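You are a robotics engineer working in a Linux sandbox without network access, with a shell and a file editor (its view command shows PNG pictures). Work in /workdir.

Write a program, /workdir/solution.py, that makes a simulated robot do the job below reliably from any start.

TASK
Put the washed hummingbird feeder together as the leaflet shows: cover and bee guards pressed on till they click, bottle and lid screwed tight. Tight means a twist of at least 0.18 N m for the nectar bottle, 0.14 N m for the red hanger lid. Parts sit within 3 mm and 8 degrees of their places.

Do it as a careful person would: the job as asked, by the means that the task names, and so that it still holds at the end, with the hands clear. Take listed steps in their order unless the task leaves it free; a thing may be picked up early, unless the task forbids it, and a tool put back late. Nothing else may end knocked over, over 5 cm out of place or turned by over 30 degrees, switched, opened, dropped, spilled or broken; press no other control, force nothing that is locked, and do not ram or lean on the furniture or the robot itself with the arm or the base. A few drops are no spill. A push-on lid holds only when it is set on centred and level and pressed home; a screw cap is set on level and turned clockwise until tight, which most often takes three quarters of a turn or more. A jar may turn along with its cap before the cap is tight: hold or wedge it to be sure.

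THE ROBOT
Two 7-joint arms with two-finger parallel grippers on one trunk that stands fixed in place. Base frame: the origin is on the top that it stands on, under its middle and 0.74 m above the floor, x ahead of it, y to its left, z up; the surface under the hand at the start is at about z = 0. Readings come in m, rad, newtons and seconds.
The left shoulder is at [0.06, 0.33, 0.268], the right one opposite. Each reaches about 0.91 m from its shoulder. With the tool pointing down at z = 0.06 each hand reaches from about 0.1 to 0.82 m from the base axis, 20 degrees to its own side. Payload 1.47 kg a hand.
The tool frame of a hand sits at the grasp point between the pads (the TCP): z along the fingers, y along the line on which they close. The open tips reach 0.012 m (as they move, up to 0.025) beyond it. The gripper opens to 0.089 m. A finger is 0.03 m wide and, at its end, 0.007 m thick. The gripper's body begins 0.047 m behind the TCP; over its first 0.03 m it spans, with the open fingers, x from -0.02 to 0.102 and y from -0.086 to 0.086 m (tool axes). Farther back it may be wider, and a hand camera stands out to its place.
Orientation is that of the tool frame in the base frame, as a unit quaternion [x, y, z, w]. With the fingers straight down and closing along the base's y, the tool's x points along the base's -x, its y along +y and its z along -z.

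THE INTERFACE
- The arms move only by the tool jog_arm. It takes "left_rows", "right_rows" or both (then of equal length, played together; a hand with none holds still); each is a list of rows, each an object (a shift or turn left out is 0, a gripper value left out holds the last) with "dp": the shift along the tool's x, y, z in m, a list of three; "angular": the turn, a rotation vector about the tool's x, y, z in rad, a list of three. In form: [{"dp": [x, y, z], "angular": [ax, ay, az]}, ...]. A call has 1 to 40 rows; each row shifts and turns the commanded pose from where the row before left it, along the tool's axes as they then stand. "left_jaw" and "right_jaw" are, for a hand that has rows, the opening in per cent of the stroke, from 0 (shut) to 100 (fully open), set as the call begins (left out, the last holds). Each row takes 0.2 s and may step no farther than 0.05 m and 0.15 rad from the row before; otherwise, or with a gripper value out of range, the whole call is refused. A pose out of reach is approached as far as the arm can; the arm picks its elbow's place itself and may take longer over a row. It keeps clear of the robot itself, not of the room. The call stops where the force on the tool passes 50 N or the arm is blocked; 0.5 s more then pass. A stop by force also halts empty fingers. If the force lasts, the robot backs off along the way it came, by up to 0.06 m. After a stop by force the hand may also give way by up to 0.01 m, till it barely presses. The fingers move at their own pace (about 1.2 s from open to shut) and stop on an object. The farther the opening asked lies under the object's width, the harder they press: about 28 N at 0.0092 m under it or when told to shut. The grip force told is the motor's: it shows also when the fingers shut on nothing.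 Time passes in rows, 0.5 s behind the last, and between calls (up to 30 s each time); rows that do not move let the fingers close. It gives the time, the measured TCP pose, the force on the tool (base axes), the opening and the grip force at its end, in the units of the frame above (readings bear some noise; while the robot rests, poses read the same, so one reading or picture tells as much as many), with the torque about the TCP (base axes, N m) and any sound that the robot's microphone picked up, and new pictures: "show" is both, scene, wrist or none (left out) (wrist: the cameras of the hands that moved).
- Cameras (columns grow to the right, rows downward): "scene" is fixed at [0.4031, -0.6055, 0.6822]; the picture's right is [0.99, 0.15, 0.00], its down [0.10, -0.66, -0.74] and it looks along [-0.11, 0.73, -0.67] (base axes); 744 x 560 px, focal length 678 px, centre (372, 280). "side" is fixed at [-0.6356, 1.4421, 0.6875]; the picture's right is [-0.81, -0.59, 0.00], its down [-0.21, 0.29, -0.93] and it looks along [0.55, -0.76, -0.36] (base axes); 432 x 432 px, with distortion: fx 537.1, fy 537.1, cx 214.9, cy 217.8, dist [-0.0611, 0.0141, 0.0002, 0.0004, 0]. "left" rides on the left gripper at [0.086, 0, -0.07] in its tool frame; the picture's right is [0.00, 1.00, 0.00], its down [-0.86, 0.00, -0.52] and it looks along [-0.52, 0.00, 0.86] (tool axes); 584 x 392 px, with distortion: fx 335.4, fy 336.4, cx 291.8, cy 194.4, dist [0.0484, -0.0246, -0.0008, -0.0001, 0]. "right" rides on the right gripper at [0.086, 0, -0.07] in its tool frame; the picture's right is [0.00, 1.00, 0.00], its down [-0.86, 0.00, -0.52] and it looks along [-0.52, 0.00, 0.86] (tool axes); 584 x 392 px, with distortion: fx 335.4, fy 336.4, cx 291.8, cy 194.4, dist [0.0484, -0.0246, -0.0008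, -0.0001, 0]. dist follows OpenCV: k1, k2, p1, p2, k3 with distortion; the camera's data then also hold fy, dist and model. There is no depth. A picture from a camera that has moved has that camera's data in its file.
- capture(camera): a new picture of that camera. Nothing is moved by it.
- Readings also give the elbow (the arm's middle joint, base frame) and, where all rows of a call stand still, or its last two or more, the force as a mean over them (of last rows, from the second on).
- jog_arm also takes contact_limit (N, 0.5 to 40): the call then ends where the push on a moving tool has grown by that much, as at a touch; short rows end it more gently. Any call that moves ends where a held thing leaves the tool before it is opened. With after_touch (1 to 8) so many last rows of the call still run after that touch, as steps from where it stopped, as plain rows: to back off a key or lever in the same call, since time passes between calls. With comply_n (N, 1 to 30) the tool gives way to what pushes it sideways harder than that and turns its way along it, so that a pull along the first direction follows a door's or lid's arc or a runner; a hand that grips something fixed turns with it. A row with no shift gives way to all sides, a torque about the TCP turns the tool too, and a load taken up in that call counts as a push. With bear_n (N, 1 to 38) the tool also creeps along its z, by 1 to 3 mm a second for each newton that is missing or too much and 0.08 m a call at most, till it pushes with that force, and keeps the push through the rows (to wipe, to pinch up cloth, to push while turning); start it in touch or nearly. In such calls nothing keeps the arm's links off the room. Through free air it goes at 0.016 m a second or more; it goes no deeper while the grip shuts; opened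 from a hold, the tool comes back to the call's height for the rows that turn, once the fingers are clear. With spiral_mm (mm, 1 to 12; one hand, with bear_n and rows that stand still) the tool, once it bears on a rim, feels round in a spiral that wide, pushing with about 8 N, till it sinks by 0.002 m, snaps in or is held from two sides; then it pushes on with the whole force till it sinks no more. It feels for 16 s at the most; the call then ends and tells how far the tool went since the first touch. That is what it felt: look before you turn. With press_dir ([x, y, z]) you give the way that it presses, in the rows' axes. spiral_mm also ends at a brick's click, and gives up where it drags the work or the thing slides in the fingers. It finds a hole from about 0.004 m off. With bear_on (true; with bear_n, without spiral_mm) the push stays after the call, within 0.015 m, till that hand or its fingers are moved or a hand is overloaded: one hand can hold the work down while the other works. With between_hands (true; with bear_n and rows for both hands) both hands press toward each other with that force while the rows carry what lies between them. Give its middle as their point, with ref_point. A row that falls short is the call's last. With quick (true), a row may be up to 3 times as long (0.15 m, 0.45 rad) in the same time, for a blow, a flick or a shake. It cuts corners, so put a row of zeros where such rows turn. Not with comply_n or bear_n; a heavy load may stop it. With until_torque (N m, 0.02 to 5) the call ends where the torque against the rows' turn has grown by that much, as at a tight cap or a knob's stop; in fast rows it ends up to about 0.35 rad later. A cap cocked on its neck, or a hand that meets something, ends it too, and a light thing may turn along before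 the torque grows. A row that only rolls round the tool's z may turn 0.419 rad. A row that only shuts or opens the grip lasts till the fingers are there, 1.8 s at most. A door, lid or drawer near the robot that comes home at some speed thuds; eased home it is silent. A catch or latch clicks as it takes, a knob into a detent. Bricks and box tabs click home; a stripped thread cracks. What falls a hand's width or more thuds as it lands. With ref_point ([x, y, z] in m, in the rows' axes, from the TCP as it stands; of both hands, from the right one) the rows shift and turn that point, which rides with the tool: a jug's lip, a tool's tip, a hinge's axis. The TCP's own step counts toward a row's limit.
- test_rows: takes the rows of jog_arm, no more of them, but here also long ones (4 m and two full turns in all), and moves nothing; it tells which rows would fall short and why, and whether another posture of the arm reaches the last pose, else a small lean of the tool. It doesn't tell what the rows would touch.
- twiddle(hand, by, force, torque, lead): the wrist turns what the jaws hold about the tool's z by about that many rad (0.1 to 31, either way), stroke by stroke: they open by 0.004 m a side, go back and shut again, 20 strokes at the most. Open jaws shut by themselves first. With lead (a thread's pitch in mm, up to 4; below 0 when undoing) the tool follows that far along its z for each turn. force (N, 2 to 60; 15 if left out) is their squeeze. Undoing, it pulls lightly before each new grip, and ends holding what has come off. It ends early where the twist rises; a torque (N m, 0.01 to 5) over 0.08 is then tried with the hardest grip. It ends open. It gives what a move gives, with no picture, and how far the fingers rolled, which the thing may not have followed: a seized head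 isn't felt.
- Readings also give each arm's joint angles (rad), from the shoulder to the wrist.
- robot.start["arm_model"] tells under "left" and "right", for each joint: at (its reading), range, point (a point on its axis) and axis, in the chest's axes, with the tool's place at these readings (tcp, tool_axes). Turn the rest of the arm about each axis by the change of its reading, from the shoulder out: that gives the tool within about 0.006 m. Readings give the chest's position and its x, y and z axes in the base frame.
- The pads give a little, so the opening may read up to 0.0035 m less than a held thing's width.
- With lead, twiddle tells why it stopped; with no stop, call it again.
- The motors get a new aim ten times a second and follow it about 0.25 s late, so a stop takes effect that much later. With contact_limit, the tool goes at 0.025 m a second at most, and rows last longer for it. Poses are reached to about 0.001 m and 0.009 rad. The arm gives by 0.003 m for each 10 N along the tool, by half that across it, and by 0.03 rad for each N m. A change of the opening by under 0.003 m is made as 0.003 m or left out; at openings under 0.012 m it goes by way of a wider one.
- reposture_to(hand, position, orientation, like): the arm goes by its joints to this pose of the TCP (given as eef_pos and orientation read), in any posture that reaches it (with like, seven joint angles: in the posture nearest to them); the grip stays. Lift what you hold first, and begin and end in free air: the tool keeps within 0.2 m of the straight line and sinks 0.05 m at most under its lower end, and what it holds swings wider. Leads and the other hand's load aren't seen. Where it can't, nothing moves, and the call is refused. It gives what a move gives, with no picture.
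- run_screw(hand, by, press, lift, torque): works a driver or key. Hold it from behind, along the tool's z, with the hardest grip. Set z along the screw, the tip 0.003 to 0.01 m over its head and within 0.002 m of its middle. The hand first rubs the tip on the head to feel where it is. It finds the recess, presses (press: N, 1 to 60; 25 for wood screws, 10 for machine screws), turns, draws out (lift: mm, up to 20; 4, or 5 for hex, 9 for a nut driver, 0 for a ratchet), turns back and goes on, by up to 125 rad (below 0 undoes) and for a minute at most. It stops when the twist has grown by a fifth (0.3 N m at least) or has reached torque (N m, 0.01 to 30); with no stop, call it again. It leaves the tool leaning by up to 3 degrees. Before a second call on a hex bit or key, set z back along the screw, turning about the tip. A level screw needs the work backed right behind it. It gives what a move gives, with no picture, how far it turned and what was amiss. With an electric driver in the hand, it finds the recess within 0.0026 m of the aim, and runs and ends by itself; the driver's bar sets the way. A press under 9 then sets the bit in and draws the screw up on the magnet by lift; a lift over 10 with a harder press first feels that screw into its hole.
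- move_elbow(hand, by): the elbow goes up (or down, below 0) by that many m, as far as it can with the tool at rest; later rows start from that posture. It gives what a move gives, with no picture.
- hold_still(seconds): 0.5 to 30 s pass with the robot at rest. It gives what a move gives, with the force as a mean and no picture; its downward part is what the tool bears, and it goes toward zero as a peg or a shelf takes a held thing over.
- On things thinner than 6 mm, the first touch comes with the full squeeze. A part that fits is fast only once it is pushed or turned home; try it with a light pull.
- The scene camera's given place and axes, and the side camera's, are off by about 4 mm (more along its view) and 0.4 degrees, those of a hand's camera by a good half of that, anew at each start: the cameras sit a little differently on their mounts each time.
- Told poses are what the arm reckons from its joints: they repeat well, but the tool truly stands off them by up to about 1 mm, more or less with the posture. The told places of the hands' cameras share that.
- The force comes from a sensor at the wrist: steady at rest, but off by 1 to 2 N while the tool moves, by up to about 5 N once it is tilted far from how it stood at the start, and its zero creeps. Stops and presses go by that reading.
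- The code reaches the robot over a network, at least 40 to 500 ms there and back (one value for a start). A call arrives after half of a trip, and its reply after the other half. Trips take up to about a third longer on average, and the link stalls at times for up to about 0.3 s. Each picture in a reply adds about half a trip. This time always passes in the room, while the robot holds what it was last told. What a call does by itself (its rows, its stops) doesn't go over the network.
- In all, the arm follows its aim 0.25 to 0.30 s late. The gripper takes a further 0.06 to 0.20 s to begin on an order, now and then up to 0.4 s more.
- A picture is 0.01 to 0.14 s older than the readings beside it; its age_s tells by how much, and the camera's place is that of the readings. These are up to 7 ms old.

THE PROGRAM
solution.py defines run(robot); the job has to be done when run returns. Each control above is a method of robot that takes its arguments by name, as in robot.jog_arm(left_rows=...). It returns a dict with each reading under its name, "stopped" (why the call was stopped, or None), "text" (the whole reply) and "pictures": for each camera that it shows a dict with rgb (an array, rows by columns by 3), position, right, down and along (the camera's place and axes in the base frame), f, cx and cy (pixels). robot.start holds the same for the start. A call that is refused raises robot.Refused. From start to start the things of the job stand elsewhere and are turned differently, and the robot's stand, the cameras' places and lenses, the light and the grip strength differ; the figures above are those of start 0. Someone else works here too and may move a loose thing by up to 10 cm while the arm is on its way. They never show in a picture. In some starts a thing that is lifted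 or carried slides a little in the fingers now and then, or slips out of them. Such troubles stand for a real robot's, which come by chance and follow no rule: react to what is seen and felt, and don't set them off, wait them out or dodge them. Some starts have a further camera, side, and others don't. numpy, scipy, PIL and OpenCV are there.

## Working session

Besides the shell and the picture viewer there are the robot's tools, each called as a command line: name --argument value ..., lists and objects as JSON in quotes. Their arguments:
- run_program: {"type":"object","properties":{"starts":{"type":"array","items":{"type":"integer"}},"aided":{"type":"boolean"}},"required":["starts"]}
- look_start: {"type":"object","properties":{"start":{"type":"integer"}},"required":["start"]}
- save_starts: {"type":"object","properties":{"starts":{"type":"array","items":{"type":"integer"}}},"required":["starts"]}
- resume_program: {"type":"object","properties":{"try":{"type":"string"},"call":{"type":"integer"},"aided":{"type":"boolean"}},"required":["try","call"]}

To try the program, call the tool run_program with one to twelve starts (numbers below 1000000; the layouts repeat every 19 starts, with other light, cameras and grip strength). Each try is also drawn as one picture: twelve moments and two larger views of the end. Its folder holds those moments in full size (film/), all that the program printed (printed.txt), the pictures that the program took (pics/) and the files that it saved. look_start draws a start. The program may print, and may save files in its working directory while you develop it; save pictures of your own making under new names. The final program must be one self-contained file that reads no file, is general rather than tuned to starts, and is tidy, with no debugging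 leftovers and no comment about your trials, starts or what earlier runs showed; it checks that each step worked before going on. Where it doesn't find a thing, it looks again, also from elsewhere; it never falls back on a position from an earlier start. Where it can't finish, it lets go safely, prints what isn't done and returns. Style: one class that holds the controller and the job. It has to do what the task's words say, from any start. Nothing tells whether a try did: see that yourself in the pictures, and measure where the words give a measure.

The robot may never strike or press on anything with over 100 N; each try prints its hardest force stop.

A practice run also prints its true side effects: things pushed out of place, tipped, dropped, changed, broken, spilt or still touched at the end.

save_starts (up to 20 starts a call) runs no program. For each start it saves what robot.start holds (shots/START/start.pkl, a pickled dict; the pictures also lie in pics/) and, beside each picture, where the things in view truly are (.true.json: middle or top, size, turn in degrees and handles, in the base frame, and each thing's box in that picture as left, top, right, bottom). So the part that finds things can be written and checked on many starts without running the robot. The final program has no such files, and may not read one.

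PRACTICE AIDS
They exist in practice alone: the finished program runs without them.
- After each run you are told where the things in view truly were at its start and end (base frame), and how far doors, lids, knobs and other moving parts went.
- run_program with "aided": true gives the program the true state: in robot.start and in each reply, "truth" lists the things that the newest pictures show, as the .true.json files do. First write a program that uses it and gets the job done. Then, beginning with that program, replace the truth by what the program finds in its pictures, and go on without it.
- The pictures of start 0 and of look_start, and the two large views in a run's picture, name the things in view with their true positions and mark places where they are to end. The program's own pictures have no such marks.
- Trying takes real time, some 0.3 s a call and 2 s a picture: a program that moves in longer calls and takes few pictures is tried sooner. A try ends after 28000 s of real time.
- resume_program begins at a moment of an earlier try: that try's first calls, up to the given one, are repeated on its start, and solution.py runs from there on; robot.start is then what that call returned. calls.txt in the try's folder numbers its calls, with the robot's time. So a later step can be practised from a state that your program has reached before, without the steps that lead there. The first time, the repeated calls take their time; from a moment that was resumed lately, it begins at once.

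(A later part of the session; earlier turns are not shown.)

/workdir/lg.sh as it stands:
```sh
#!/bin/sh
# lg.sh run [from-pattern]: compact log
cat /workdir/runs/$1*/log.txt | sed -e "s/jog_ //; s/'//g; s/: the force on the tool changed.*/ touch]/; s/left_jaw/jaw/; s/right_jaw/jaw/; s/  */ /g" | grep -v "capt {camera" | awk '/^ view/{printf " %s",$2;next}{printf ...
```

```bash
cd /workdir && cat src/50_hold.py
```

```text
    # ------------------------------------------------------ taking and putting

    def holder(self, part):
        return next((hand for hand in HANDS if self.held[hand] is part), None)

    def carried(self, part):
        """Where a part is now, be it in a hand or not."""
        hand = self.holder(part)
        return chained(self.tool(hand), part.in_hand) if hand else part.pose

    def builders(self, spot, spare=0.0):
        """The hands that can do all the work on a feeder at this spot, or that much off it."""
        def able(hand):
            out = azimuth(spot - self.shoulder(hand))
            return 0.26 + spare < apart(spot, self.shoulder(hand)) < 0.65 - spare and all(
                self.postures(hand, [(spot + aside * level(out) + height * UP, heading(out))])
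                for aside, height in ((-0.041 - spare, 0.06), (0.041 + spare, 0.13), (spare, 0.24)))

        return [hand for hand in HANDS if able(hand)]

    @staticmethod
    def grasps(kind, pose, purpose):
        """Tool poses that grip a part, each with a cost, in order to "fit" it to the feeder,
        to "right" it where it has toppled, or just to "move" it from an awkward place."""
        grip, own, foot = grip_for(kind, pose, purpose), azimuth(pose[1][:, 0]), azimuth(-pose[1][:, 2])
        if purpose == ("fit" if is_toppled(kind, pose) else "right"):
            return
        if kind == "bottle":
            fitting = purpose == "fit"
            ways = product((0,), (45, 38, 52), (0,)) if fitting else product((0, np.pi), (0, 20, 40, -20), (0, 15, -15))
            for about, tilt, roll in ways:
                rotation = turn(roll * DEGREE * level(foot)) @ heading(foot + about, tilt * DEGREE)
                position = placed(pose, [0, 0, 0.08 if fitting else 0.068]) - 0.008 * rotation[:, 2]
                yield (abs(tilt - 45 * fitting) + 2 * abs(roll)) / 50, (position, rotation)
            return
        if is_leaning(kind, pose):
            for cost, tool in FeederJob.grasps(kind, (np.zeros(3), np.eye(3)), "fit"):
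                yield cost, chained(pose, tool)
            return
        first, step = dict(cover=(own + np.pi / 4, 90), flower=(own + np.pi / 2, 36)).get(
            kind, (0, 7.5 if purpose == "move" else 15))
        lying = is_toppled(kind, pose) and pose[1][2, 2] > -0.9
        if lying:
            first, step = foot, 360 if purpose == "right" else 180 if kind == "lid" else 15
        elif is_toppled(kind, pose):
            first, step = 0, 15
        tilts = dict(fit=(0,), right=(55,) if kind == "flower" else (55, 45), move=(0, 12, 22, 33, 45, 55))[purpose]
        aside = dict(perch=0.0577, basin=0.0545).get(kind, 0)
        for yaw, tilt, side in product(first + np.arange(0, 360, step) * DEGREE, tilts, (1, -1) if aside else (1,)):
            rotation, tips = heading(yaw, tilt * DEGREE), [0, 0, tip_depth(grip.width + 0.006 * (kind == "seal"))]
            spot = middle(pose, kind) * [1, 1, 0] + side * aside * rotation[:, 1] + grip.tips * UP
            if kind == "lid" and is_toppled(kind, pose):
                spot, tips = middle(pose, kind), [0, 0, 0.008]
            elif tilt:
                tips[0] = -0.015
                spot -= 0.0024 / np.tan(2 * tilt * DEGREE) * level(yaw)
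                spot[2] = 0.0005 if grip.tips < 0.003 else grip.tips
            yield abs(tilt - tilts[0]) / 50 + lying * abs(np.sin(2 * (yaw - foot))), (spot - rotation @ tips, rotation)

    def grasp_plans(self, part, hands, purpose, pose=None):
        """Plans for gripping a part. A grip that has been tried before ranks lower; where none was
        found before, the fingers may use up the margins that things are given. A part that leans, or
        a small one in an awkward place, is approached along the fingers, and any other from above."""
        pose = pose or part.pose
        grip, options = grip_for(part.kind, pose, purpose), []
        slanting = is_leaning(part.kind, pose) or purpose == "move" and BULK[part.kind][0][0] < 0.02
        for (cost, tool), hand in product(self.grasps(part.kind, pose, purpose), hands):
            cost += abs(apart(tool[0], self.shoulder(hand)) - 0.45) + 0.5 * apart(tool[0], self.tool(hand)[0])
            cost += 0.3 * sum(is_close(tool, tried, 0.01, 0.1) for tried in self.grips_tried)
            way = -tool[1][:, 2] if slanting else UP
            options.append((cost, hand, [stood_off(tool, grip.over), raised(tool, 0.02, way), tool]))
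        return self.plans(options, grip.open, [part], -0.005 if part.awkward and purpose == "move" else 0.001)

    def measure(self, view, part):
        """Measure a loose part in a near picture."""
        self.notice(view)
        if part not in self.parts:
            raise Setback(f"the {part.kind} is no longer where it was")
        found = self.fit(view, part.kind, part.pose, 0.003, LEAN_SPREAD if is_leaning(part.kind, part.pose) else None)
        if found.quality < 0.35:
            self.forget(part)
            raise Setback(f"the {part.kind} does not show where it was")
        part.pose, part.blur = found.pose, self.blur(view, found.pose)
        if part.kind == "cover":
            marks = self.port_marks(view, part.pose)
            part.pose = marks.pose if marks else part.pose

    def approach(self, part, hands, purpose):
        """Bring a hand over a part, till a look shows that it is well placed to grip it."""
        plan = self.choose(self.grasp_plans(part, hands, purpose))
        for _ in range(6):
            if plan is None:
                return None
            hand = plan.hand
            self.travel(plan)
            self.measure(self.open_look(hand, plan.poses[0]), part)
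            plan = (self.choose(self.grasp_plans(part, [hand], purpose))
                    or self.choose(self.grasp_plans(part, hands, purpose)))
            if plan and plan.hand == hand and is_close(self.tool(hand), plan.poses[0], 0.018, 0.4):
                return plan
        raise Setback(f"the hand does not get lined up with the {part.kind}")

    def pick(self, part, hands, purpose):
        """Take a loose part and lift it; tell whether any of these hands has a grip on it."""
        plan = self.approach(part, hands, purpose)
        if plan is None:
            return False
        hand, grip = plan.hand, grip_for(part.kind, part.pose, purpose)
        hold = chained(inverse(part.pose), plan.poses[-1])
        self.jog(hand, plan.poses[0], gap=grip.open)
        way = (plan.poses[1][0] - plan.poses[2][0]) / 0.02
        above = 0.055 if part.kind == "bottle" else BULK[part.kind][-1][2] + 0.012 / way[2]
        view = self.look(hand, raised(plan.poses[-1], above, way), step=0.015)
        found = self.fit(view, part.kind, part.pose, 0.003)
        if found.quality < 0.3 or apart(found.pose[0], part.pose[0]) > 0.004:
            raise Setback(f"the {part.kind} has moved")
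        part.pose = found.pose
        tool = chained(part.pose, hold)
        self.grips_tried.append(tool)
        self.align(hand, raised(tool, above - 0.008, way))
        self.jog(hand, tool, step=0.004, still=2, contact_limit=6)
        slack = np.ptp(bulk_points(part.kind) @ part.pose[1][2]) / 2 if purpose == "move" else 0.0025
        if (self.tool(hand)[0] - tool[0]) @ way > slack:
            raise Setback(f"the fingers do not get down to the {part.kind}")
        self.jog(hand, gap=grip.shut)
        view = self.look(hand)
        widest = max(grip.width + 0.003, 0.02 * is_toppled(part.kind, part.pose))
        if not grip.width - min(0.003, 0.5 * grip.width) < self.gap(hand) < widest:
            self.forget(part)
            raise Setback(f"the fingers did not get hold of the {part.kind}")
        part.in_hand = chained(inverse(view.tool), part.pose)
        if part.kind not in ("perch", "basin"):
            part.in_hand[0][1] = 0
        found = self.fit(view, part.kind, chained(view.tool, part.in_hand), 0.002)
        if found.quality > 0.5 and part.kind != "seal":
            part.in_hand = chained(inverse(view.tool), found.pose)
        self.held[hand], part.grip, part.gripped = part, grip, view
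        self.jog(hand, raised(tool, 0.02, way), step=0.01)
        if not self.check_hold(self.look(hand, stood_off(tool, grip.over), step=0.015), part) and purpose == "fit":
            raise Setback(f"the {part.kind} has slid in the fingers")
        return True

    def sighted_hold(self, view, part):
        """How a large part sits in the fingers: as it was known to, unless a picture clearly shows otherwise."""
        def fit(pose):
            return self.fit(own, part.kind, pose, 0.003, spread)

        own = SimpleNamespace(**{**vars(view), "camera": chained(inverse(view.tool), view.camera)})
        spread = [0.01, 0.0005, 0.01, 0.005, 0.15, 0.005] if part.kind == "bottle" else [0.003] * 3 + [0.05] * 3
        kept = self.fit(own, part.kind, part.in_hand, 0.001, [0.0001] * 3 + [0.001] * 3)
        best = near = fit(part.in_hand)
        for _ in range(3 * (part.kind == "bottle" or best.quality < 0.45)):
            slides = [(shift, turn([0, angle, 0])) for shift in grid((-0.004, 0.004), (0,), (-0.004, 0.004))
                      for angle in (-0.09, 0.09)]
            best = max([best] + [fit(chained(slide, best.pose)) for slide in slides], key=lambda found: found.quality)
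        for found in (near, best):
            if found.quality > kept.quality + 0.12:
                kept = found
        return kept

    def steadiness(self, view, part):
        """How well a held part's edges lie where they lay when it was gripped, less how well they do elsewhere."""
        def ridges(picture):
            slopes = np.linalg.norm(np.gradient(cv2.GaussianBlur(np.sqrt(picture.rgb), (0, 0), 1), axis=0), axis=2)
            slopes = slopes / (slopes + 0.3)
            return slopes - cv2.blur(slopes, (1, 13))

        own = SimpleNamespace(**{**vars(view), "hidden": 0 * view.hidden})
        self.hide(own, placed(self.carried(part), bulk_points(part.kind)))
        area, shifts = own.hidden > view.hidden, np.arange(-25, 26)
        before, now = ridges(part.gripped)[area], ridges(view)
        likeness = np.array([np.corrcoef(before, np.roll(now, shift, axis=0)[area])[0, 1] for shift in shifts])
        return likeness[np.abs(shifts) < 3].max() - likeness[np.abs(shifts) > 3].max()

    def check_hold(self, view, part):
        """See how a part now sits in the fingers; tell whether that is known well enough to fit it."""
        part.load = self.load(view.hand)
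        if part.kind not in ("perch", "basin", "bottle"):
            return abs(view.gap - part.gripped.gap) < 0.0018 and self.steadiness(view, part) > -0.05
        found = self.sighted_hold(view, part)
        if found.quality > 0.45:
            part.in_hand = found.pose
        return found.quality > 0.35

    def release(self, hand, gap):
        part, self.held[hand] = self.held[hand], None
        part.pose = chained(self.tool(hand), part.in_hand)
        self.jog(hand, gap=gap)

    def free_spots(self, part, radius):
        """Spots on the table, among the things on it, that have this much room round them."""
        spots = grid(np.arange(0.1, 0.8, 0.02), np.arange(-0.6, 0.6, 0.02), (0.004,))
        spots = spots[Delaunay(np.array(self.tabletop)[:, :2]).find_simplex(spots[:, :2]) >= 0]
        stand = cdist(spots[:, :2], self.stand[self.stand[:, 2] < 0.15, :2]).min(axis=1)
        room = np.min([self.from_parts(spots, [part]), self.from_leaflet(spots) - 0.04, stand - 0.13], axis=0)
        if part.kind != "basin":
            room = np.minimum(room, np.linalg.norm(spots - self.feeder()[0], axis=1) - 0.09)
        return spots[room > radius] * [1, 1, 0]

    def over_spot(self, part, spot, rotation):
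        """The tool pose in which a held part, turned so, or else the hand, is about to touch the table at a spot."""
        tool = chained(resting(part.kind, spot, rotation), inverse(part.in_hand))
        balls = self.hand_balls(tool, part.grip.width)
        return raised(tool, max(0, *(balls[:, 3] + 0.009 * (balls[:, 3] > 0.015) - balls[:, 2])))

    def put_down(self, part, spots, suits, righting=False):
        """Set a held part down as it lay, or else turned over, on the first of these spots that suits."""
        hand, grip, rotation = self.holder(part), part.grip, settled(part.kind, part.pose)[1]
        if righting:
            rotation = turn(-RIGHTING[part.kind] * DEGREE * part.gripped.tool[1][:, 1]) @ rotation
        for spot in spots:
            # A part that ends up on its side is best taken again with its underside facing away from the arm.
            out, options = level(azimuth(spot - self.shoulder(hand))), []
            for turned in (turn(yaw * UP) @ rotation for yaw in np.arange(0, 360, 30) * DEGREE):
                tool = self.over_spot(part, spot, turned)
                options.append((0.5 * turned[:, 2] @ out, hand, [raised(tool, grip.over), tool]))
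            plan = self.choose(plan for plan in self.plans(options, grip.open, margin=0.008)
                               if suits(settled(part.kind, chained(plan.poses[-1], part.in_hand))))
            if plan:
                break
        else:
            raise Setback(f"there is no free spot for the {part.kind}")
        self.travel(plan)
        self.check_hold(self.look(hand, plan.poses[0]), part)
        self.jog(hand, raised(plan.poses[-1], 0.02), step=0.015)
        self.lower(hand, 0.024, 3)
        self.release(hand, grip.open)
        self.lift(hand, grip.over, step=0.015)
        part.pose, part.blur, self.missed[part.kind] = settled(part.kind, part.pose), 0.007, spot
        if righting:
            self.forget(part)

    def set_aside(self, part, righting=False):
        """Put a held part where it can be taken well for what comes next."""
        def cost(spot):
            reach = min(max(abs(apart(spot, self.shoulder(hand)) - 0.46), 0.13) for hand in hands)
            return apart(spot, here) + 3 * reach + 2 * max(0.28 - spot[0], 0)

        def suits(pose):
            purpose = "right" if is_toppled(part.kind, pose) else "fit"
            return self.choose(islice(self.grasp_plans(part, hands, purpose, pose), 4))

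        hands, here = self.builders(self.feeder()[0]) or HANDS, middle(self.carried(part), part.kind)
        radius = 0.06 if part.kind == "bottle" else 0.04 if righting else BULK[part.kind][0][0]
        spots = [spot for margin in (0.03, 0.012)
                 for spot in sorted(self.free_spots(part, radius + margin), key=cost)[:40]]
        self.put_down(part, spots, suits, righting)

    def find(self, kind):
        """The likeliest loose part of a kind. Any that is missing is looked for, on the feeder too."""
        def complete():
            return not self.lacks(kind)

        near = self.missed.get(kind, self.leaflet[0])
        for diagonal in (0, 1) if self.fitted("cover") else ():
            if self.search(complete, near, 0.3 if apart(near, self.seat()) < 0.2 else 2.0):
                break
            before = self.seat()
            self.shed(diagonal)
            near = (before + self.seat()) / 2
        self.search(complete, near)
        if not self.loose(kind):
            raise Setback(f"no {kind} is to be seen", tries=4)
        site = self.seat() if self.anchor() else self.leaflet[0]
        return max(self.loose(kind), key=lambda part: (
            min(part.trust, 0.8) - 0.1 * apart(part.pose[0], site) - part.awkward))

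    def fetch(self, kind):
        """Take a part of this kind so that it can be fitted; it may first have to be righted or moved."""
        for _ in range(8):
            part = self.find(kind)
            if self.pick(part, self.builders(self.feeder()[0]) or HANDS, "fit"):
                return part
            if self.pick(part, HANDS, "right"):
                self.set_aside(part, righting=True)
            elif self.pick(part, HANDS, "move"):
                self.set_aside(part)
            else:
                part.awkward += 1
                self.missed[kind] = middle(part.pose, kind)
                self.inspect(part.pose[0])
                raise Setback(f"the {kind} is out of reach")
        raise Setback(f"there is no room to grip the {kind}")
```

```bash
cd /workdir && cat src/40_find.py
```

```text
    # ---------------------------------------------------------- finding things

    def screen(self, view):
        """Mask what the robot, its loads and the leaflet hide of the table."""
        balls = [self.stand] + [self.robot_balls(hand) for hand in HANDS if hand != view.hand]
        circle = rings((1200, 0), points=10)
        for *centre, radius in np.vstack(balls):
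            ray = centre - view.camera[0]
            facing = Rotation.align_vectors([ray], [UP])[0].as_matrix()
            if ray @ view.camera[1][:, 2] > 0.3 * np.linalg.norm(ray):
                self.hide(view, placed((centre, facing), circle * max(radius, 0.01)))
        for part in filter(None, self.held.values()):
            for piece in PERCH_PIECES if part.kind == "perch" else [bulk_points(part.kind)]:
                self.hide(view, placed(self.carried(part), piece))
        if self.leaflet is not None:
            foot = grid((-1.05, 1.05), (-1.1, 1), (0,)) * LEAFLET
            top = grid((-1.05, 1.05), (0.4,), (1.04,)) * LEAFLET
            corners = placed(self.leaflet, np.r_[foot, top])
            self.hide(view, np.vstack([np.linspace(first, second, 12) for first in corners for second in corners]))
        return view

    def overhead(self, view, image, height, cell):
        """An image laid onto the map at this height, and the cells that it shows."""
        xs, ys = (np.arange(0, size, cell) + corner for corner, size in zip(MAP_CORNER, MAP_SIZE))
        points = np.stack(np.broadcast_arrays(xs[:, None], ys, height), axis=-1)
        pixels = np.nan_to_num(self.project(view, points), nan=-9.0).clip(-9, 9999).astype(np.float32)
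        return (cv2.remap(image, pixels, None, cv2.INTER_LINEAR),
                cv2.remap(1 - view.hidden, pixels, None, cv2.INTER_NEAREST) > 0)

    def find_leaflet(self, views):
        """The leaflet's pose by its red drawings on white paper, and the votes for it."""
        cell, spots = 0.008, on_sheet(RED_SPOTS + BLANK_SPOTS)
        layers = [0] * len(spots)
        for view in views:
            rgb = cv2.GaussianBlur(view.rgb, (0, 0), 1)
            logs = np.log(rgb + 8)
            span = view.focal[0] * 0.01 / max(np.linalg.norm(view.camera[0] - [0.5, 0, 0.1]), 0.4)
            red = cv2.GaussianBlur(np.clip((logs[..., 0] - logs[..., 1:].max(axis=2) - 0.2) / 0.3, 0, 1), (0, 0), span)
            blue = logs[..., 2] - np.median(logs[..., 2])
            pale = np.clip(2.5 - np.ptp(logs, axis=2) / 0.15, 0, 1) * np.clip(blue / 0.4 + 0.5, 0, 1)
            drawn = np.minimum(np.sqrt(red) * cv2.GaussianBlur(pale, (0, 0), 3 * span) / 0.35, 1)
            for index, spot in enumerate(spots):
                image, bias = (drawn, 0.3) if index < len(RED_SPOTS) else (pale * (1 - red) ** 2, 0.8)
                laid, shown = self.overhead(view, image, spot[2], cell)
                layers[index] = layers[index] + (laid - bias) * shown
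        most, pose = -np.inf, None
        for yaw in np.arange(0, 360, 2) * DEGREE:
            votes = sum(np.roll(layer, np.round(-spot[:2] / cell).astype(int), (0, 1))
                        for layer, spot in zip(layers, spots @ turn(yaw * UP).T))
            peak = np.unravel_index(np.argmax(votes), votes.shape)
            if votes[peak] > most:
                most, pose = votes[peak], (np.r_[MAP_CORNER + cell * np.array(peak), 0], turn(yaw * UP))
        return pose, most

    def refine_leaflet(self, view):
        sheet = on_sheet(list(product(np.linspace(-210, 210, 9), np.linspace(0, 300, 7))))
        found = self.match(view, view.rgb[..., 2], lambda at: self.contour(view, placed(at, sheet))[:2],
                           self.leaflet, [0.004, 0.004, 0, 0, 0, 0.04], 9, contrast=12)
        if found.quality * found.seen > 0.2:
            self.leaflet = found.pose

    def blobs(self, view, kinds):
        """Kinds and places of whatever has the colour and size of one of these kinds, the plainest first."""
        cell, plane = 0.0025, 0.012
        laid, shown = self.overhead(view, np.log(cv2.GaussianBlur(view.rgb, (0, 0), 0.8) + 8), plane, cell)
        shown = shown.astype(np.float32)
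        radii = np.hypot(*np.mgrid[-35:36, -35:36]) * cell
        for kind in kinds:
            inner, outer, height, least = BLOBS[kind]
            tint, means, sure = laid @ np.float32(LOOKS[kind]["colour"]) * shown, [], shown > 0
            for low, high in (inner, outer):
                ring = np.float32((radii >= low) & (radii <= high))
                cover = cv2.filter2D(shown, -1, ring / ring.sum(), borderType=cv2.BORDER_CONSTANT)
                total = cv2.filter2D(tint, -1, ring / ring.sum(), borderType=cv2.BORDER_CONSTANT)
                means.append(total / np.maximum(cover, 0.1))
                sure &= cover > 0.5
            excess = (means[0] - means[1]) * sure
            peaks = np.argwhere((excess > least) & (excess == maximum_filter(excess, int(2 * outer[1] / cell))))
            spots = np.c_[MAP_CORNER + cell * peaks, np.full(len(peaks), plane)]
            spots += (spots - view.camera[0]) * (plane - height) / (view.camera[0][2] - plane)
            reach = cdist(spots[:, :2], [self.shoulder(hand)[:2] for hand in HANDS]).min(axis=1)
            strengths = excess[tuple(peaks.T)] * (reach < 0.95) * (self.from_leaflet(spots) > -0.02)
            for index in np.argsort(-strengths)[:COUNT[kind] + 4]:
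                if strengths[index] > 0:
                    yield kind, spots[index] * [1, 1, 0]

    def rail(self, view):
        """The match of the perch's green rail, by which the feeder shows whatever is on it."""
        cell, logs = 0.0025, np.log(cv2.GaussianBlur(view.rgb, (0, 0), 0.8) + 8)
        green = np.clip((logs[..., 1] - logs[..., ::2].mean(axis=2)) / 0.25, 0, 1)
        laid, shown = self.overhead(view, green, 0.006, cell)
        beside = np.abs(np.hypot(*np.mgrid[-40:41, -40:41]) * cell - RAIL)
        votes = cv2.filter2D(laid * shown, -1, np.float32((beside < 0.003) - 0.5 * (np.abs(beside - 0.011) < 0.003)))
        peak = np.unravel_index(np.argmax(votes), votes.shape)
        return self.fit(view, "rail", (np.r_[MAP_CORNER + cell * np.array(peak), 0], np.eye(3)), 0.004)

    def fit_unturned(self, view, kind, spot):
        """Match a part near a spot, however it is turned; one that was lost or put down may have toppled."""
        def merit(found):
            return found.quality + 0.6 * self.darkness(view, kind, found.pose) - doubt * is_toppled(kind, found.pose)

        doubt = max(np.linalg.norm(spot - view.camera[0]) - 0.15, 0.05)
        within, matches = 0.003 + 0.1 * BULK[kind][0][0] + 0.005 * (kind == "bottle"), []
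        for tilt in RESTS.get(kind, (0,))[:None if kind in self.missed else 1]:
            around = azimuth(spot) / DEGREE + np.arange(-75, 90 if kind == "seal" else 270, 30)
            yaws = around if tilt % 180 else (0, 24, 48) if kind == "flower" else (0,)
            poses = [resting(kind, spot, tipped(yaw * DEGREE, tilt * DEGREE)) for yaw in yaws]
            rough = sorted((self.fit(view, kind, pose, within) for pose in poses), key=merit)
            matches += rough[-1:] + [self.fit(view, kind, found.pose, within) for found in rough[-3:]]
        best = max(matches, key=merit)
        if kind in ("perch", "cover") and kind in self.missed and self.anchor() and apart(spot, self.seat()) < 0.16:
            leaning = self.fit_leaning(view, kind, spot)
            if leaning.pose[0][2] > 0.003 and leaning.quality > best.quality + 0.08:
                return leaning
        return best

    def fit_leaning(self, view, kind, spot):
        """Match a part that seems to lie near a spot, but may lean on the basin."""
        matches = []
        for tilt, height in LEANS:
            position = spot * [1, 1, 0] + (view.camera[0] - spot) * height / (view.camera[0][2] - spot[2])
            pose = position, turn(tilt * DEGREE * np.cross(UP, level(azimuth(position - self.seat()))))
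            for within in (0.015, 0.006):
                matches.append(self.fit(view, kind, pose, within, LEAN_SPREAD))
                pose = matches[-1].pose
        return max(matches, key=lambda found: found.quality)

    def credible(self, view, kind, found):
        """Whether a match is good enough to be taken for a part."""
        if kind == "flower":
            return found.seen > 0.55 and found.quality > 0.7 and found.contrast > 35
        if kind == "guard":
            pixels = self.project(view, placed(found.pose, rings((5.5, 7), points=12)))
            red, green, blue = (np.median(self.sample(view.rgb[..., channel], pixels)) for channel in range(3))
            if min(red, green) < 1.35 * blue or green < 0.5 * red:
                return False
        if kind == "seal" and is_toppled(kind, found.pose):
            return found.seen > 0.5 and found.quality > 0.85
        return found.seen > 0.5 and found.quality > (0.45 if kind in ("basin", "perch", "cover") else 0.56)

    @staticmethod
    def sure(part):
        return part.trust > 0.5 and part.blur < 0.008

    def lacks(self, kind):
        """Whether any part of this kind is not accounted for, or cannot be taken where it is."""
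        return sum(part.kind == kind and (part.fitted or self.sure(part) and part.awkward < 2)
                   for part in self.parts) < COUNT[kind]

    def loose(self, kind):
        return [part for part in self.parts if part.kind == kind and not part.fitted]

    def fitted(self, kind):
        return [part for part in self.parts if part.kind == kind and part.fitted]

    def anchor(self):
        """The part by which the feeder is known: its uppermost large one."""
        return next((parts[0] for parts in map(self.fitted, ("cover", "perch", "basin")) if parts), None)

    def feeder(self):
        """The feeder's pose: the middle of its underside, with x toward a port."""
        anchor = self.anchor()
        return anchor.pose[0] * [1, 1, 0], anchor.pose[1]

    def relocate(self, part, pose):
        """Note where a part is; the feeder moves as one."""
        motion = chained(pose, inverse(part.pose))
        for other in self.parts:
            if part.fitted and other.fitted:
                other.pose = chained(motion, other.pose)
        part.pose = pose

    def forget(self, part):
        self.missed[part.kind] = middle(self.carried(part), part.kind)
        self.parts.remove(part)
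        self.held = {hand: None if load is part else load for hand, load in self.held.items()}

    def notice(self, view):
        """Bring the list of parts up to date with a picture."""
        self.screen(view)
        anchor, sighted = self.anchor(), []
        built = [part for part in self.parts if part.fitted and self.fitted("perch")]
        if built:
            found = self.rail(view)
            if found.quality > 0.35 and found.seen > 0.25:
                found.pose = raised(found.pose, anchor.pose[0][2])
                self.enter(view, anchor.kind, found, anchor)
        busy = Counter(part.kind for part in built + list(filter(None, self.held.values())))
        bare = self.without(view, built if busy["cover"] else [])
        for kind, spot in self.blobs(bare, [kind for kind in BLOBS if busy[kind] < COUNT[kind]]):
            if all(apart(spot, middle(part.pose, part.kind)) > 0.8 * BULK[part.kind][0][0] + 0.005
                   for part in sighted + built * (kind != "cover")):
                found = self.fit_unturned(view, kind, spot)
                if self.credible(view, kind, found):
                    sighted.append(self.enter(view, kind, found, anchor if kind == "basin" else None))
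        for part in list(self.parts):
            if part not in sighted and part not in self.held.values() and not part.fitted:
                self.review(view, part)

    def review(self, view, part):
        """Correct or drop the entry of a part that a picture ought to show as it is known, but does not."""
        blur = self.blur(view, part.pose)
        known = self.fit(view, part.kind, part.pose, part.blur + blur)
        if known.seen > 0.5 and known.quality < 0.6 and blur < 1.5 * part.blur + 0.006:
            found = self.fit_unturned(view, part.kind, middle(part.pose, part.kind))
            if found.quality > max(known.quality + 0.2, 0.7) and self.credible(view, part.kind, found):
                self.enter(view, part.kind, found, part)
            elif known.quality < 0.3 and known.seen > 0.9:
                self.forget(part)

    @staticmethod
    def blur(view, pose):
        """How far off a place may be that this picture tells; a fixed camera may look on at a slant."""
        distance = np.linalg.norm(pose[0] - view.camera[0])
        return 0.012 * distance if view.hand else 0.012 * distance ** 2 / view.camera[0][2] + 0.005

    def enter(self, view, kind, found, part=None):
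        """Enter a sighting in the list, as a known part's or a new one's."""
        def offset(part):
            return apart(middle(part.pose, kind), spot)

        blur, spot = self.blur(view, found.pose), middle(found.pose, kind)
        part = part or min((part for part in self.loose(kind) if part not in self.held.values()
                            and offset(part) < 1.2 * BULK[kind][0][0] + part.blur + blur), key=offset, default=None)
        if part is None:
            part = SimpleNamespace(number=next(self.numbers), kind=kind, pose=found.pose, fitted=False,
                                   blur=blur, trust=0.0, awkward=0, tight=False,
                                   grip=None, in_hand=None, gripped=None, load=0.0)
            self.parts.append(part)
        if blur <= 1.3 * part.blur or offset(part) > blur + part.blur:
            unseen = 0.0 if kind in RESTS else azimuth(part.pose[1][:, 0]) - azimuth(found.pose[1][:, 0])
            self.relocate(part, (found.pose[0], found.pose[1] @ turn(unseen * UP)))
            part.blur = blur
        part.trust = max(part.trust, found.quality - 10 * blur)
        return part

    def inspect(self, spot, turned=0.0):
        """Look at a spot from a hand high over it; give the picture, or None if no hand can take one."""
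        options = []
        for hand, tilt, aside, distance in product(HANDS, (30, 15, 45, 0, 60), (0, 0.7, -0.7, 1.5, -1.5), (0.45, 0.33)):
            rotation = heading(azimuth(spot - self.shoulder(hand)) + aside + turned, tilt * DEGREE)
            position = spot - distance * (rotation @ MOUNT[1])[:, 2] - rotation @ MOUNT[0]
            cost = abs(tilt - 30) / 100 + abs(aside) / 5 - distance + 2 * bool(self.held[hand])
            options.append((cost + apart(spot, self.shoulder(hand)), hand, [(position, rotation)]))
        plan = self.choose(self.plans(options, STROKE, margin=0.04))
        if plan is None:
            return None
        self.travel(plan)
        view = self.open_look(plan.hand)
        self.refine_leaflet(view)
        self.notice(view)
        return view

    def open_look(self, hand, pose=None):
        """Take a picture, with an empty hand wide open; its fingers then show how the camera sits."""
        if self.held[hand]:
            return self.look(hand, pose)
        if self.gap(hand) < STROKE - 0.003:
            self.jog(hand, gap=STROKE)
        view = self.look(hand, pose)
        self.adjust_mount(view)
        return view

    def adjust_mount(self, view):
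        """Work out anew how a camera sits on its hand, from this picture and the best earlier ones."""
        mount, quality = self.calibrate(view)
        known = self.calibrations[view.hand]
        known.append((quality, *mount[0], *turn_between(MOUNT[1], mount[1])))
        best = np.median([entry[1:] for entry in known if entry[0] > max(known)[0] - 0.12], axis=0)
        self.mounts[view.hand] = best[:3], turn(best[3:]) @ MOUNT[1]
        view.camera = chained(view.tool, self.mounts[view.hand])

    def scene(self):
        return self.view(self.call("capture", camera="scene")["pictures"]["scene"])

    def search(self, done, near, within=2.0):
        """Look over the table, twice if need be, till something is done: first where a missing
        part seems to be, then outward from a spot."""
        if not done():
            self.notice(self.scene())
        for turned in (0.0, 1.2):
            spots = grid(np.arange(0, 0.95, 0.07), np.arange(-0.7, 0.71, 0.07), (0.01,))
            reach = cdist(spots[:, :2], [self.shoulder(hand)[:2] for hand in HANDS]).min(axis=1)
            spots = spots[(reach > 0.08) & (reach < 0.9) & (self.from_leaflet(spots) > 0.01)
                          & (np.linalg.norm(spots - near, axis=1) < within)]
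            while len(spots) and not done():
                leads = [part.pose[0] for part in sorted(self.parts, key=lambda part: -part.trust)
                         if self.lacks(part.kind) and not self.sure(part) and cdist([part.pose[0]], spots).min() < 0.06]
                first = leads[0] if leads else spots[np.argmin(np.linalg.norm(spots - near, axis=1))]
                distances = np.linalg.norm(spots - first, axis=1)
                view = self.inspect(first if leads else spots[distances < 0.18].mean(axis=0), turned)
                unseen = distances > 0.08
                if view is not None:
                    patches = self.project(view, spots[:, None] + rings((30, 0), points=4))
                    unseen &= ~self.shows(view, patches).all(axis=1)
                    if not done():
                        self.notice(self.scene())
                spots = spots[unseen]
        return done()

    def orient(self):
        """Find the leaflet, which stands at the back of the work place; if it does not show well, look round."""
        for hand in HANDS:
            self.adjust_mount(self.first_views[hand])
        views = [self.screen(view) for view in self.first_views.values()]
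        pose, votes = self.find_leaflet(views)
        for hand in HANDS * 3:
            if votes > 9.5:
                break
            (position, rotation), joints = self.tool(hand), self.joints(hand)
            roll = turn(-1.3 * np.sign(joints[6]) * self.forward(hand, joints)[2][6])
            views.append(self.screen(self.look(hand, (np.r_[position[:2], 0.38], roll @ rotation))))
            pose, votes = self.find_leaflet(views)
        self.note_leaflet(pose)
        for view in views:
            self.refine_leaflet(view)
        for view in views["side" in self.first_views:]:
            self.notice(view)

    def survey(self):
        """Find the parts; where they lie tells how far the table reaches."""
        if self.search(lambda: not any(map(self.lacks, COUNT)), self.leaflet[0] / 2):
            self.parts = [part for kind, number in COUNT.items() for part in sorted(
                filter(self.sure, self.loose(kind)), key=lambda part: -part.trust)[:number]]
        self.tabletop = [*(part.pose[0] for part in filter(self.sure, self.parts)),
                         *placed(self.leaflet, grid((-1, 1), (0,), (0,)) * LEAFLET),
                         *(spot for hand in HANDS for spot in (self.shoulder(hand), self.first_views[hand].tool[0]))]
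```

```bash
cd /workdir && cat xi.py mkinj.py xr.py ev.sh build.sh; ls runs | tail -30
```

```text
import json
class Inj(Run):
    TRIES = 6
    drops = []; stop_after = None
    def steps_left(self):
        s = super().steps_left()
        if self.stop_after and len(self.fitted(self.stop_after)) == COUNT[self.stop_after]: return []
        return s
    def shed(self, d):
        log('## SHED', d); super().shed(d); self.tell(*[k for k in COUNT if k in self.missed], 'cover')
    def bring(self, part, port):
        if not (self.drops and self.drops[0][0] == part.kind): return super().bring(part, port)
        kind, r, ang, *z = self.drops.pop(0)
        hand, seat = self.holder(part), SEATS[part.kind]
        feeder = [o for o in self.parts if o.fitted]
        off = r * 1e-3 * level(azimuth(self.seat(port) - self.seat() if port is not None else self.feeder()[1][:, 0]) + ang * DEGREE) + self.seat() - self.seat(port)
        plan = self.choose(self.plans([(0, hand, [(t[0] + off + (seat.over + (z[0] * 1e-3 if z else 0)) * UP, t[1])]) for t in self.settings(part, port)], seat.open, feeder))
        self.travel(plan); self.jog(hand, plan.poses[0])
        log('## DROP', kind, r, ang, mm(self.seat()))
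        self.robot.jog_arm(**{hand + '_rows': [dict(dp=[0, 0, 0])], hand + '_jaw': min(100, (part.grip.width + .014) / STROKE * 100)})
        self.robot.jog_arm(**{hand + '_rows': [dict(dp=[0, 0, 0])] * 4}); self.n += 2
        self.tell(kind)
        self.jog(hand, gap=0)
        raise Setback('drop did not register')
def run(robot):
    cfg = json.load(open('/workdir/inj.json')); t0 = time.process_time()
    if 'arm_model' in robot.start and robot.start['time'] < 1:
        j = Inj(robot); j.truth = robot.start.get('truth')
        T = {t['name']: t['centre'] for t in j.truth if t['name'] in ('nectar basin', 'red basin cover', 'nectar bottle')}
        c = min(cfg['starts'], key=lambda c: sum(apart(c['at'][k], v) for k, v in T.items() if k in c['at']))
    else:
        S = [(c, pickle.load(open('/workdir/runs/' + c['state'] + '.pkl', 'rb'))) for c in cfg['resumes']]
        c, d = min(S, key=lambda s: abs(s[1]['readings']['time'] - robot.start['time']))
        j = Inj.__new__(Inj); j.barred = {h: [] for h in HANDS}; j.grips_tried = []
        vars(j).update(d); j.robot = robot; j.numbers = count(1000); j.readings.update(robot.start); j.aims = {}
        j.recover()
    j.drops, j.stop_after = c['drops'], c.get('stop')
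    try: j.run()
    except SystemExit: print('DEV TIME LIMIT')
    except Exception: log(traceback.format_exc()); raise
    finally: log('cpu', time.process_time() - t0)
import json,glob
def mk(starts, resumes=()):
    """starts: {layout: (drops, stop)}; resumes: [(state, drops, stop)]"""
    out=[]
    for n,(drops,stop) in starts.items():
        at={}
        for f in glob.glob(f'shots/{n}/**/*.true.json',recursive=True):
            d=json.load(open(f)); d=d if isinstance(d,list) else d.get('things') or d.get('truth')
            at.update({t['name']:t['centre'] for t in d if t['name'] in ('nectar basin','red basin cover','nectar bottle')})
        assert len(at)>=2,n
        out.append(dict(at=at,drops=drops,stop=stop))
    json.dump(dict(starts=out,resumes=[dict(state=s,drops=d,stop=t) for s,d,t in resumes]),open('inj.json','w'))
class Run(Dev):
    TRIES = 12
    def report(self, text):
        log('##', text); print(text)
        if sys.exc_info()[0] and not isinstance(sys.exc_info()[1], (Setback, self.robot.Refused)): log(traceback.format_exc()); print('BUG')
        if _LOG is not sys.stdout:
            d = {k: v for k, v in vars(self).items() if k not in ('robot', 'numbers', 'first_views')}; d['readings'] = {k: v for k, v in self.readings.items() if k != 'pictures'}
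            G = [(p, p.gripped) for p in self.parts]
            for p, g in G: p.gripped = None
            pickle.dump(d, open(f'state{self.n:03d}.pkl', 'wb'))
            for p, g in G: p.gripped = g
    def enter(self, view, kind, found, part=None):
        n = len(self.parts); p = super().enter(view, kind, found, part)
        if len(self.parts) > n and self.truth:
            c = middle(found.pose, kind); e = min([apart(t['centre'], c) for t in self.true(kind)] + [9])
            log('   NEW', 'FALSE' if e > .025 else 'true', kind, view.name, view.hand, mm(c), f'q{found.quality:.2f} s{found.seen:.2f} c{found.contrast:.0f} blur{p.blur*1e3:.0f}')
        return p
    def cmp(self, tag, kind, pose):
        if not self.truth: return log('  ', tag, kind, pp(pose))
        c = placed(pose, [0, 0, .056 if kind == 'bottle' else 0]); T = self.true(kind, c)
        if not T: return log('  ', tag, kind, pp(pose), 'no truth')
        t = T[0]; e = np.array(t['centre']) - c
        if kind != 'bottle': e[2] = t['foot_top_z'][0] - c[2]
        log('  ', tag, kind, pp(pose), 'true-own', mm(e), 'yaw', t['yaw'], 'tilt', t['tilt'])
    def measure(self, view, part):
        r = super().measure(view, part); self.cmp('measure', part.kind, part.pose); return r
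    def measure_feeder(self, view):
        r = super().measure_feeder(view); a = self.anchor(); self.cmp(f'feeder{"" if r else " NONE"}', a.kind, a.pose); return r
    def check_hold(self, view, part):
        if _LOG is not sys.stdout: pickle.dump((part.kind, part.in_hand, part.gripped.name), open(view.name + '.hold', 'wb'))
        r = super().check_hold(view, part); self.cmp('hold', part.kind, self.carried(part)); return r
    def steadiness(self, view, part):
        r = super().steadiness(view, part); log('   inhand', part.kind, f'steady {r:.2f}'); return r
    def sighted_hold(self, view, part):
        f = super().sighted_hold(view, part); log('   inhand', part.kind, 'd', mm(f.pose[0] - part.in_hand[0]), dg(turn_between(part.in_hand[1], f.pose[1])), f'q{f.quality:.2f} seen{f.seen:.2f}')
        return f
    def attach(self, part, port=None):
        super().attach(part, port); self.cmp('attach', part.kind, part.pose)
    def is_seated(self, view, part):
        r = super().is_seated(view, part)
        if not r: log('   NOT SEATED', part.kind)
        return r
    def forget(self, part):
        log('   FORGET', part.kind, pp(part.pose)); super().forget(part)
    def survey(self):
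        super().survey(); log('leaflet', pp(self.leaflet), self.wall)
        for p in self.parts: self.cmp(f'survey trust{p.trust:.2f} blur{p.blur*1e3:.0f}', p.kind, p.pose)
    def call(self, control, **a):
        if self.readings['time'] > 3200: raise SystemExit
        r = super().call(control, **a)
        for h in HANDS:
            if (a.get('hand') == h or h + '_rows' in a) and self.leaflet is not None:
                b = self.robot_balls(h); w = (self.from_leaflet(b[:, :3]) - b[:, 3]).min(); o = self.between(b, self.robot_balls(HANDS[h == 'left']))
                if min(w, o) < 0.008: log('   CLOSE', h, 'leaf/wall', mm(w), 'other', mm(o), np.round(self.joints(h), 2))
        return r
def run(robot):
    j = Run(robot); j.truth = robot.start.get('truth'); t0 = time.process_time()
    try: j.run()
    except SystemExit: print('DEV TIME LIMIT')
    except Exception: log(traceback.format_exc()); raise
    finally: log('cpu', time.process_time() - t0)
#!/bin/sh
# ev.sh run pattern [before] [after] [max] : log around the first matches
W=${W:-200} /workdir/lg.sh $1 | sed -e 's/ F\[[^]]*\] T\[[^]]*\]//' | grep -m${5:-1} -B${3:-8} -A${4:-4} -E "$2"
#!/bin/sh
# build.sh            -> final solution.py ; build.sh tail.py -> dev version
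cd /workdir; cat src/[0-8]*.py > feeder.py; cat feeder.py dev.py > devlib.py
if [ -n "$1" ]; then cat devlib.py "$@" > solution.py; else cat feeder.py src/9*.py > solution.py; fi
python3 -c "import ast;ast.parse(open('/workdir/solution.py').read())"
053_start702
053_start703
053_start704
053_start705
053_start706
053_start707
053_start708
053_start709
053_start710
053_start711
054_start0
055_start208
055_start316
055_start322
055_start406
055_start613
055_start705
055_start707
055_start711
056_start0
056_start1
056_start2
056_start3
056_start7
056_start8
057_start0
057_start1
057_start2
057_start3
057_start7
```

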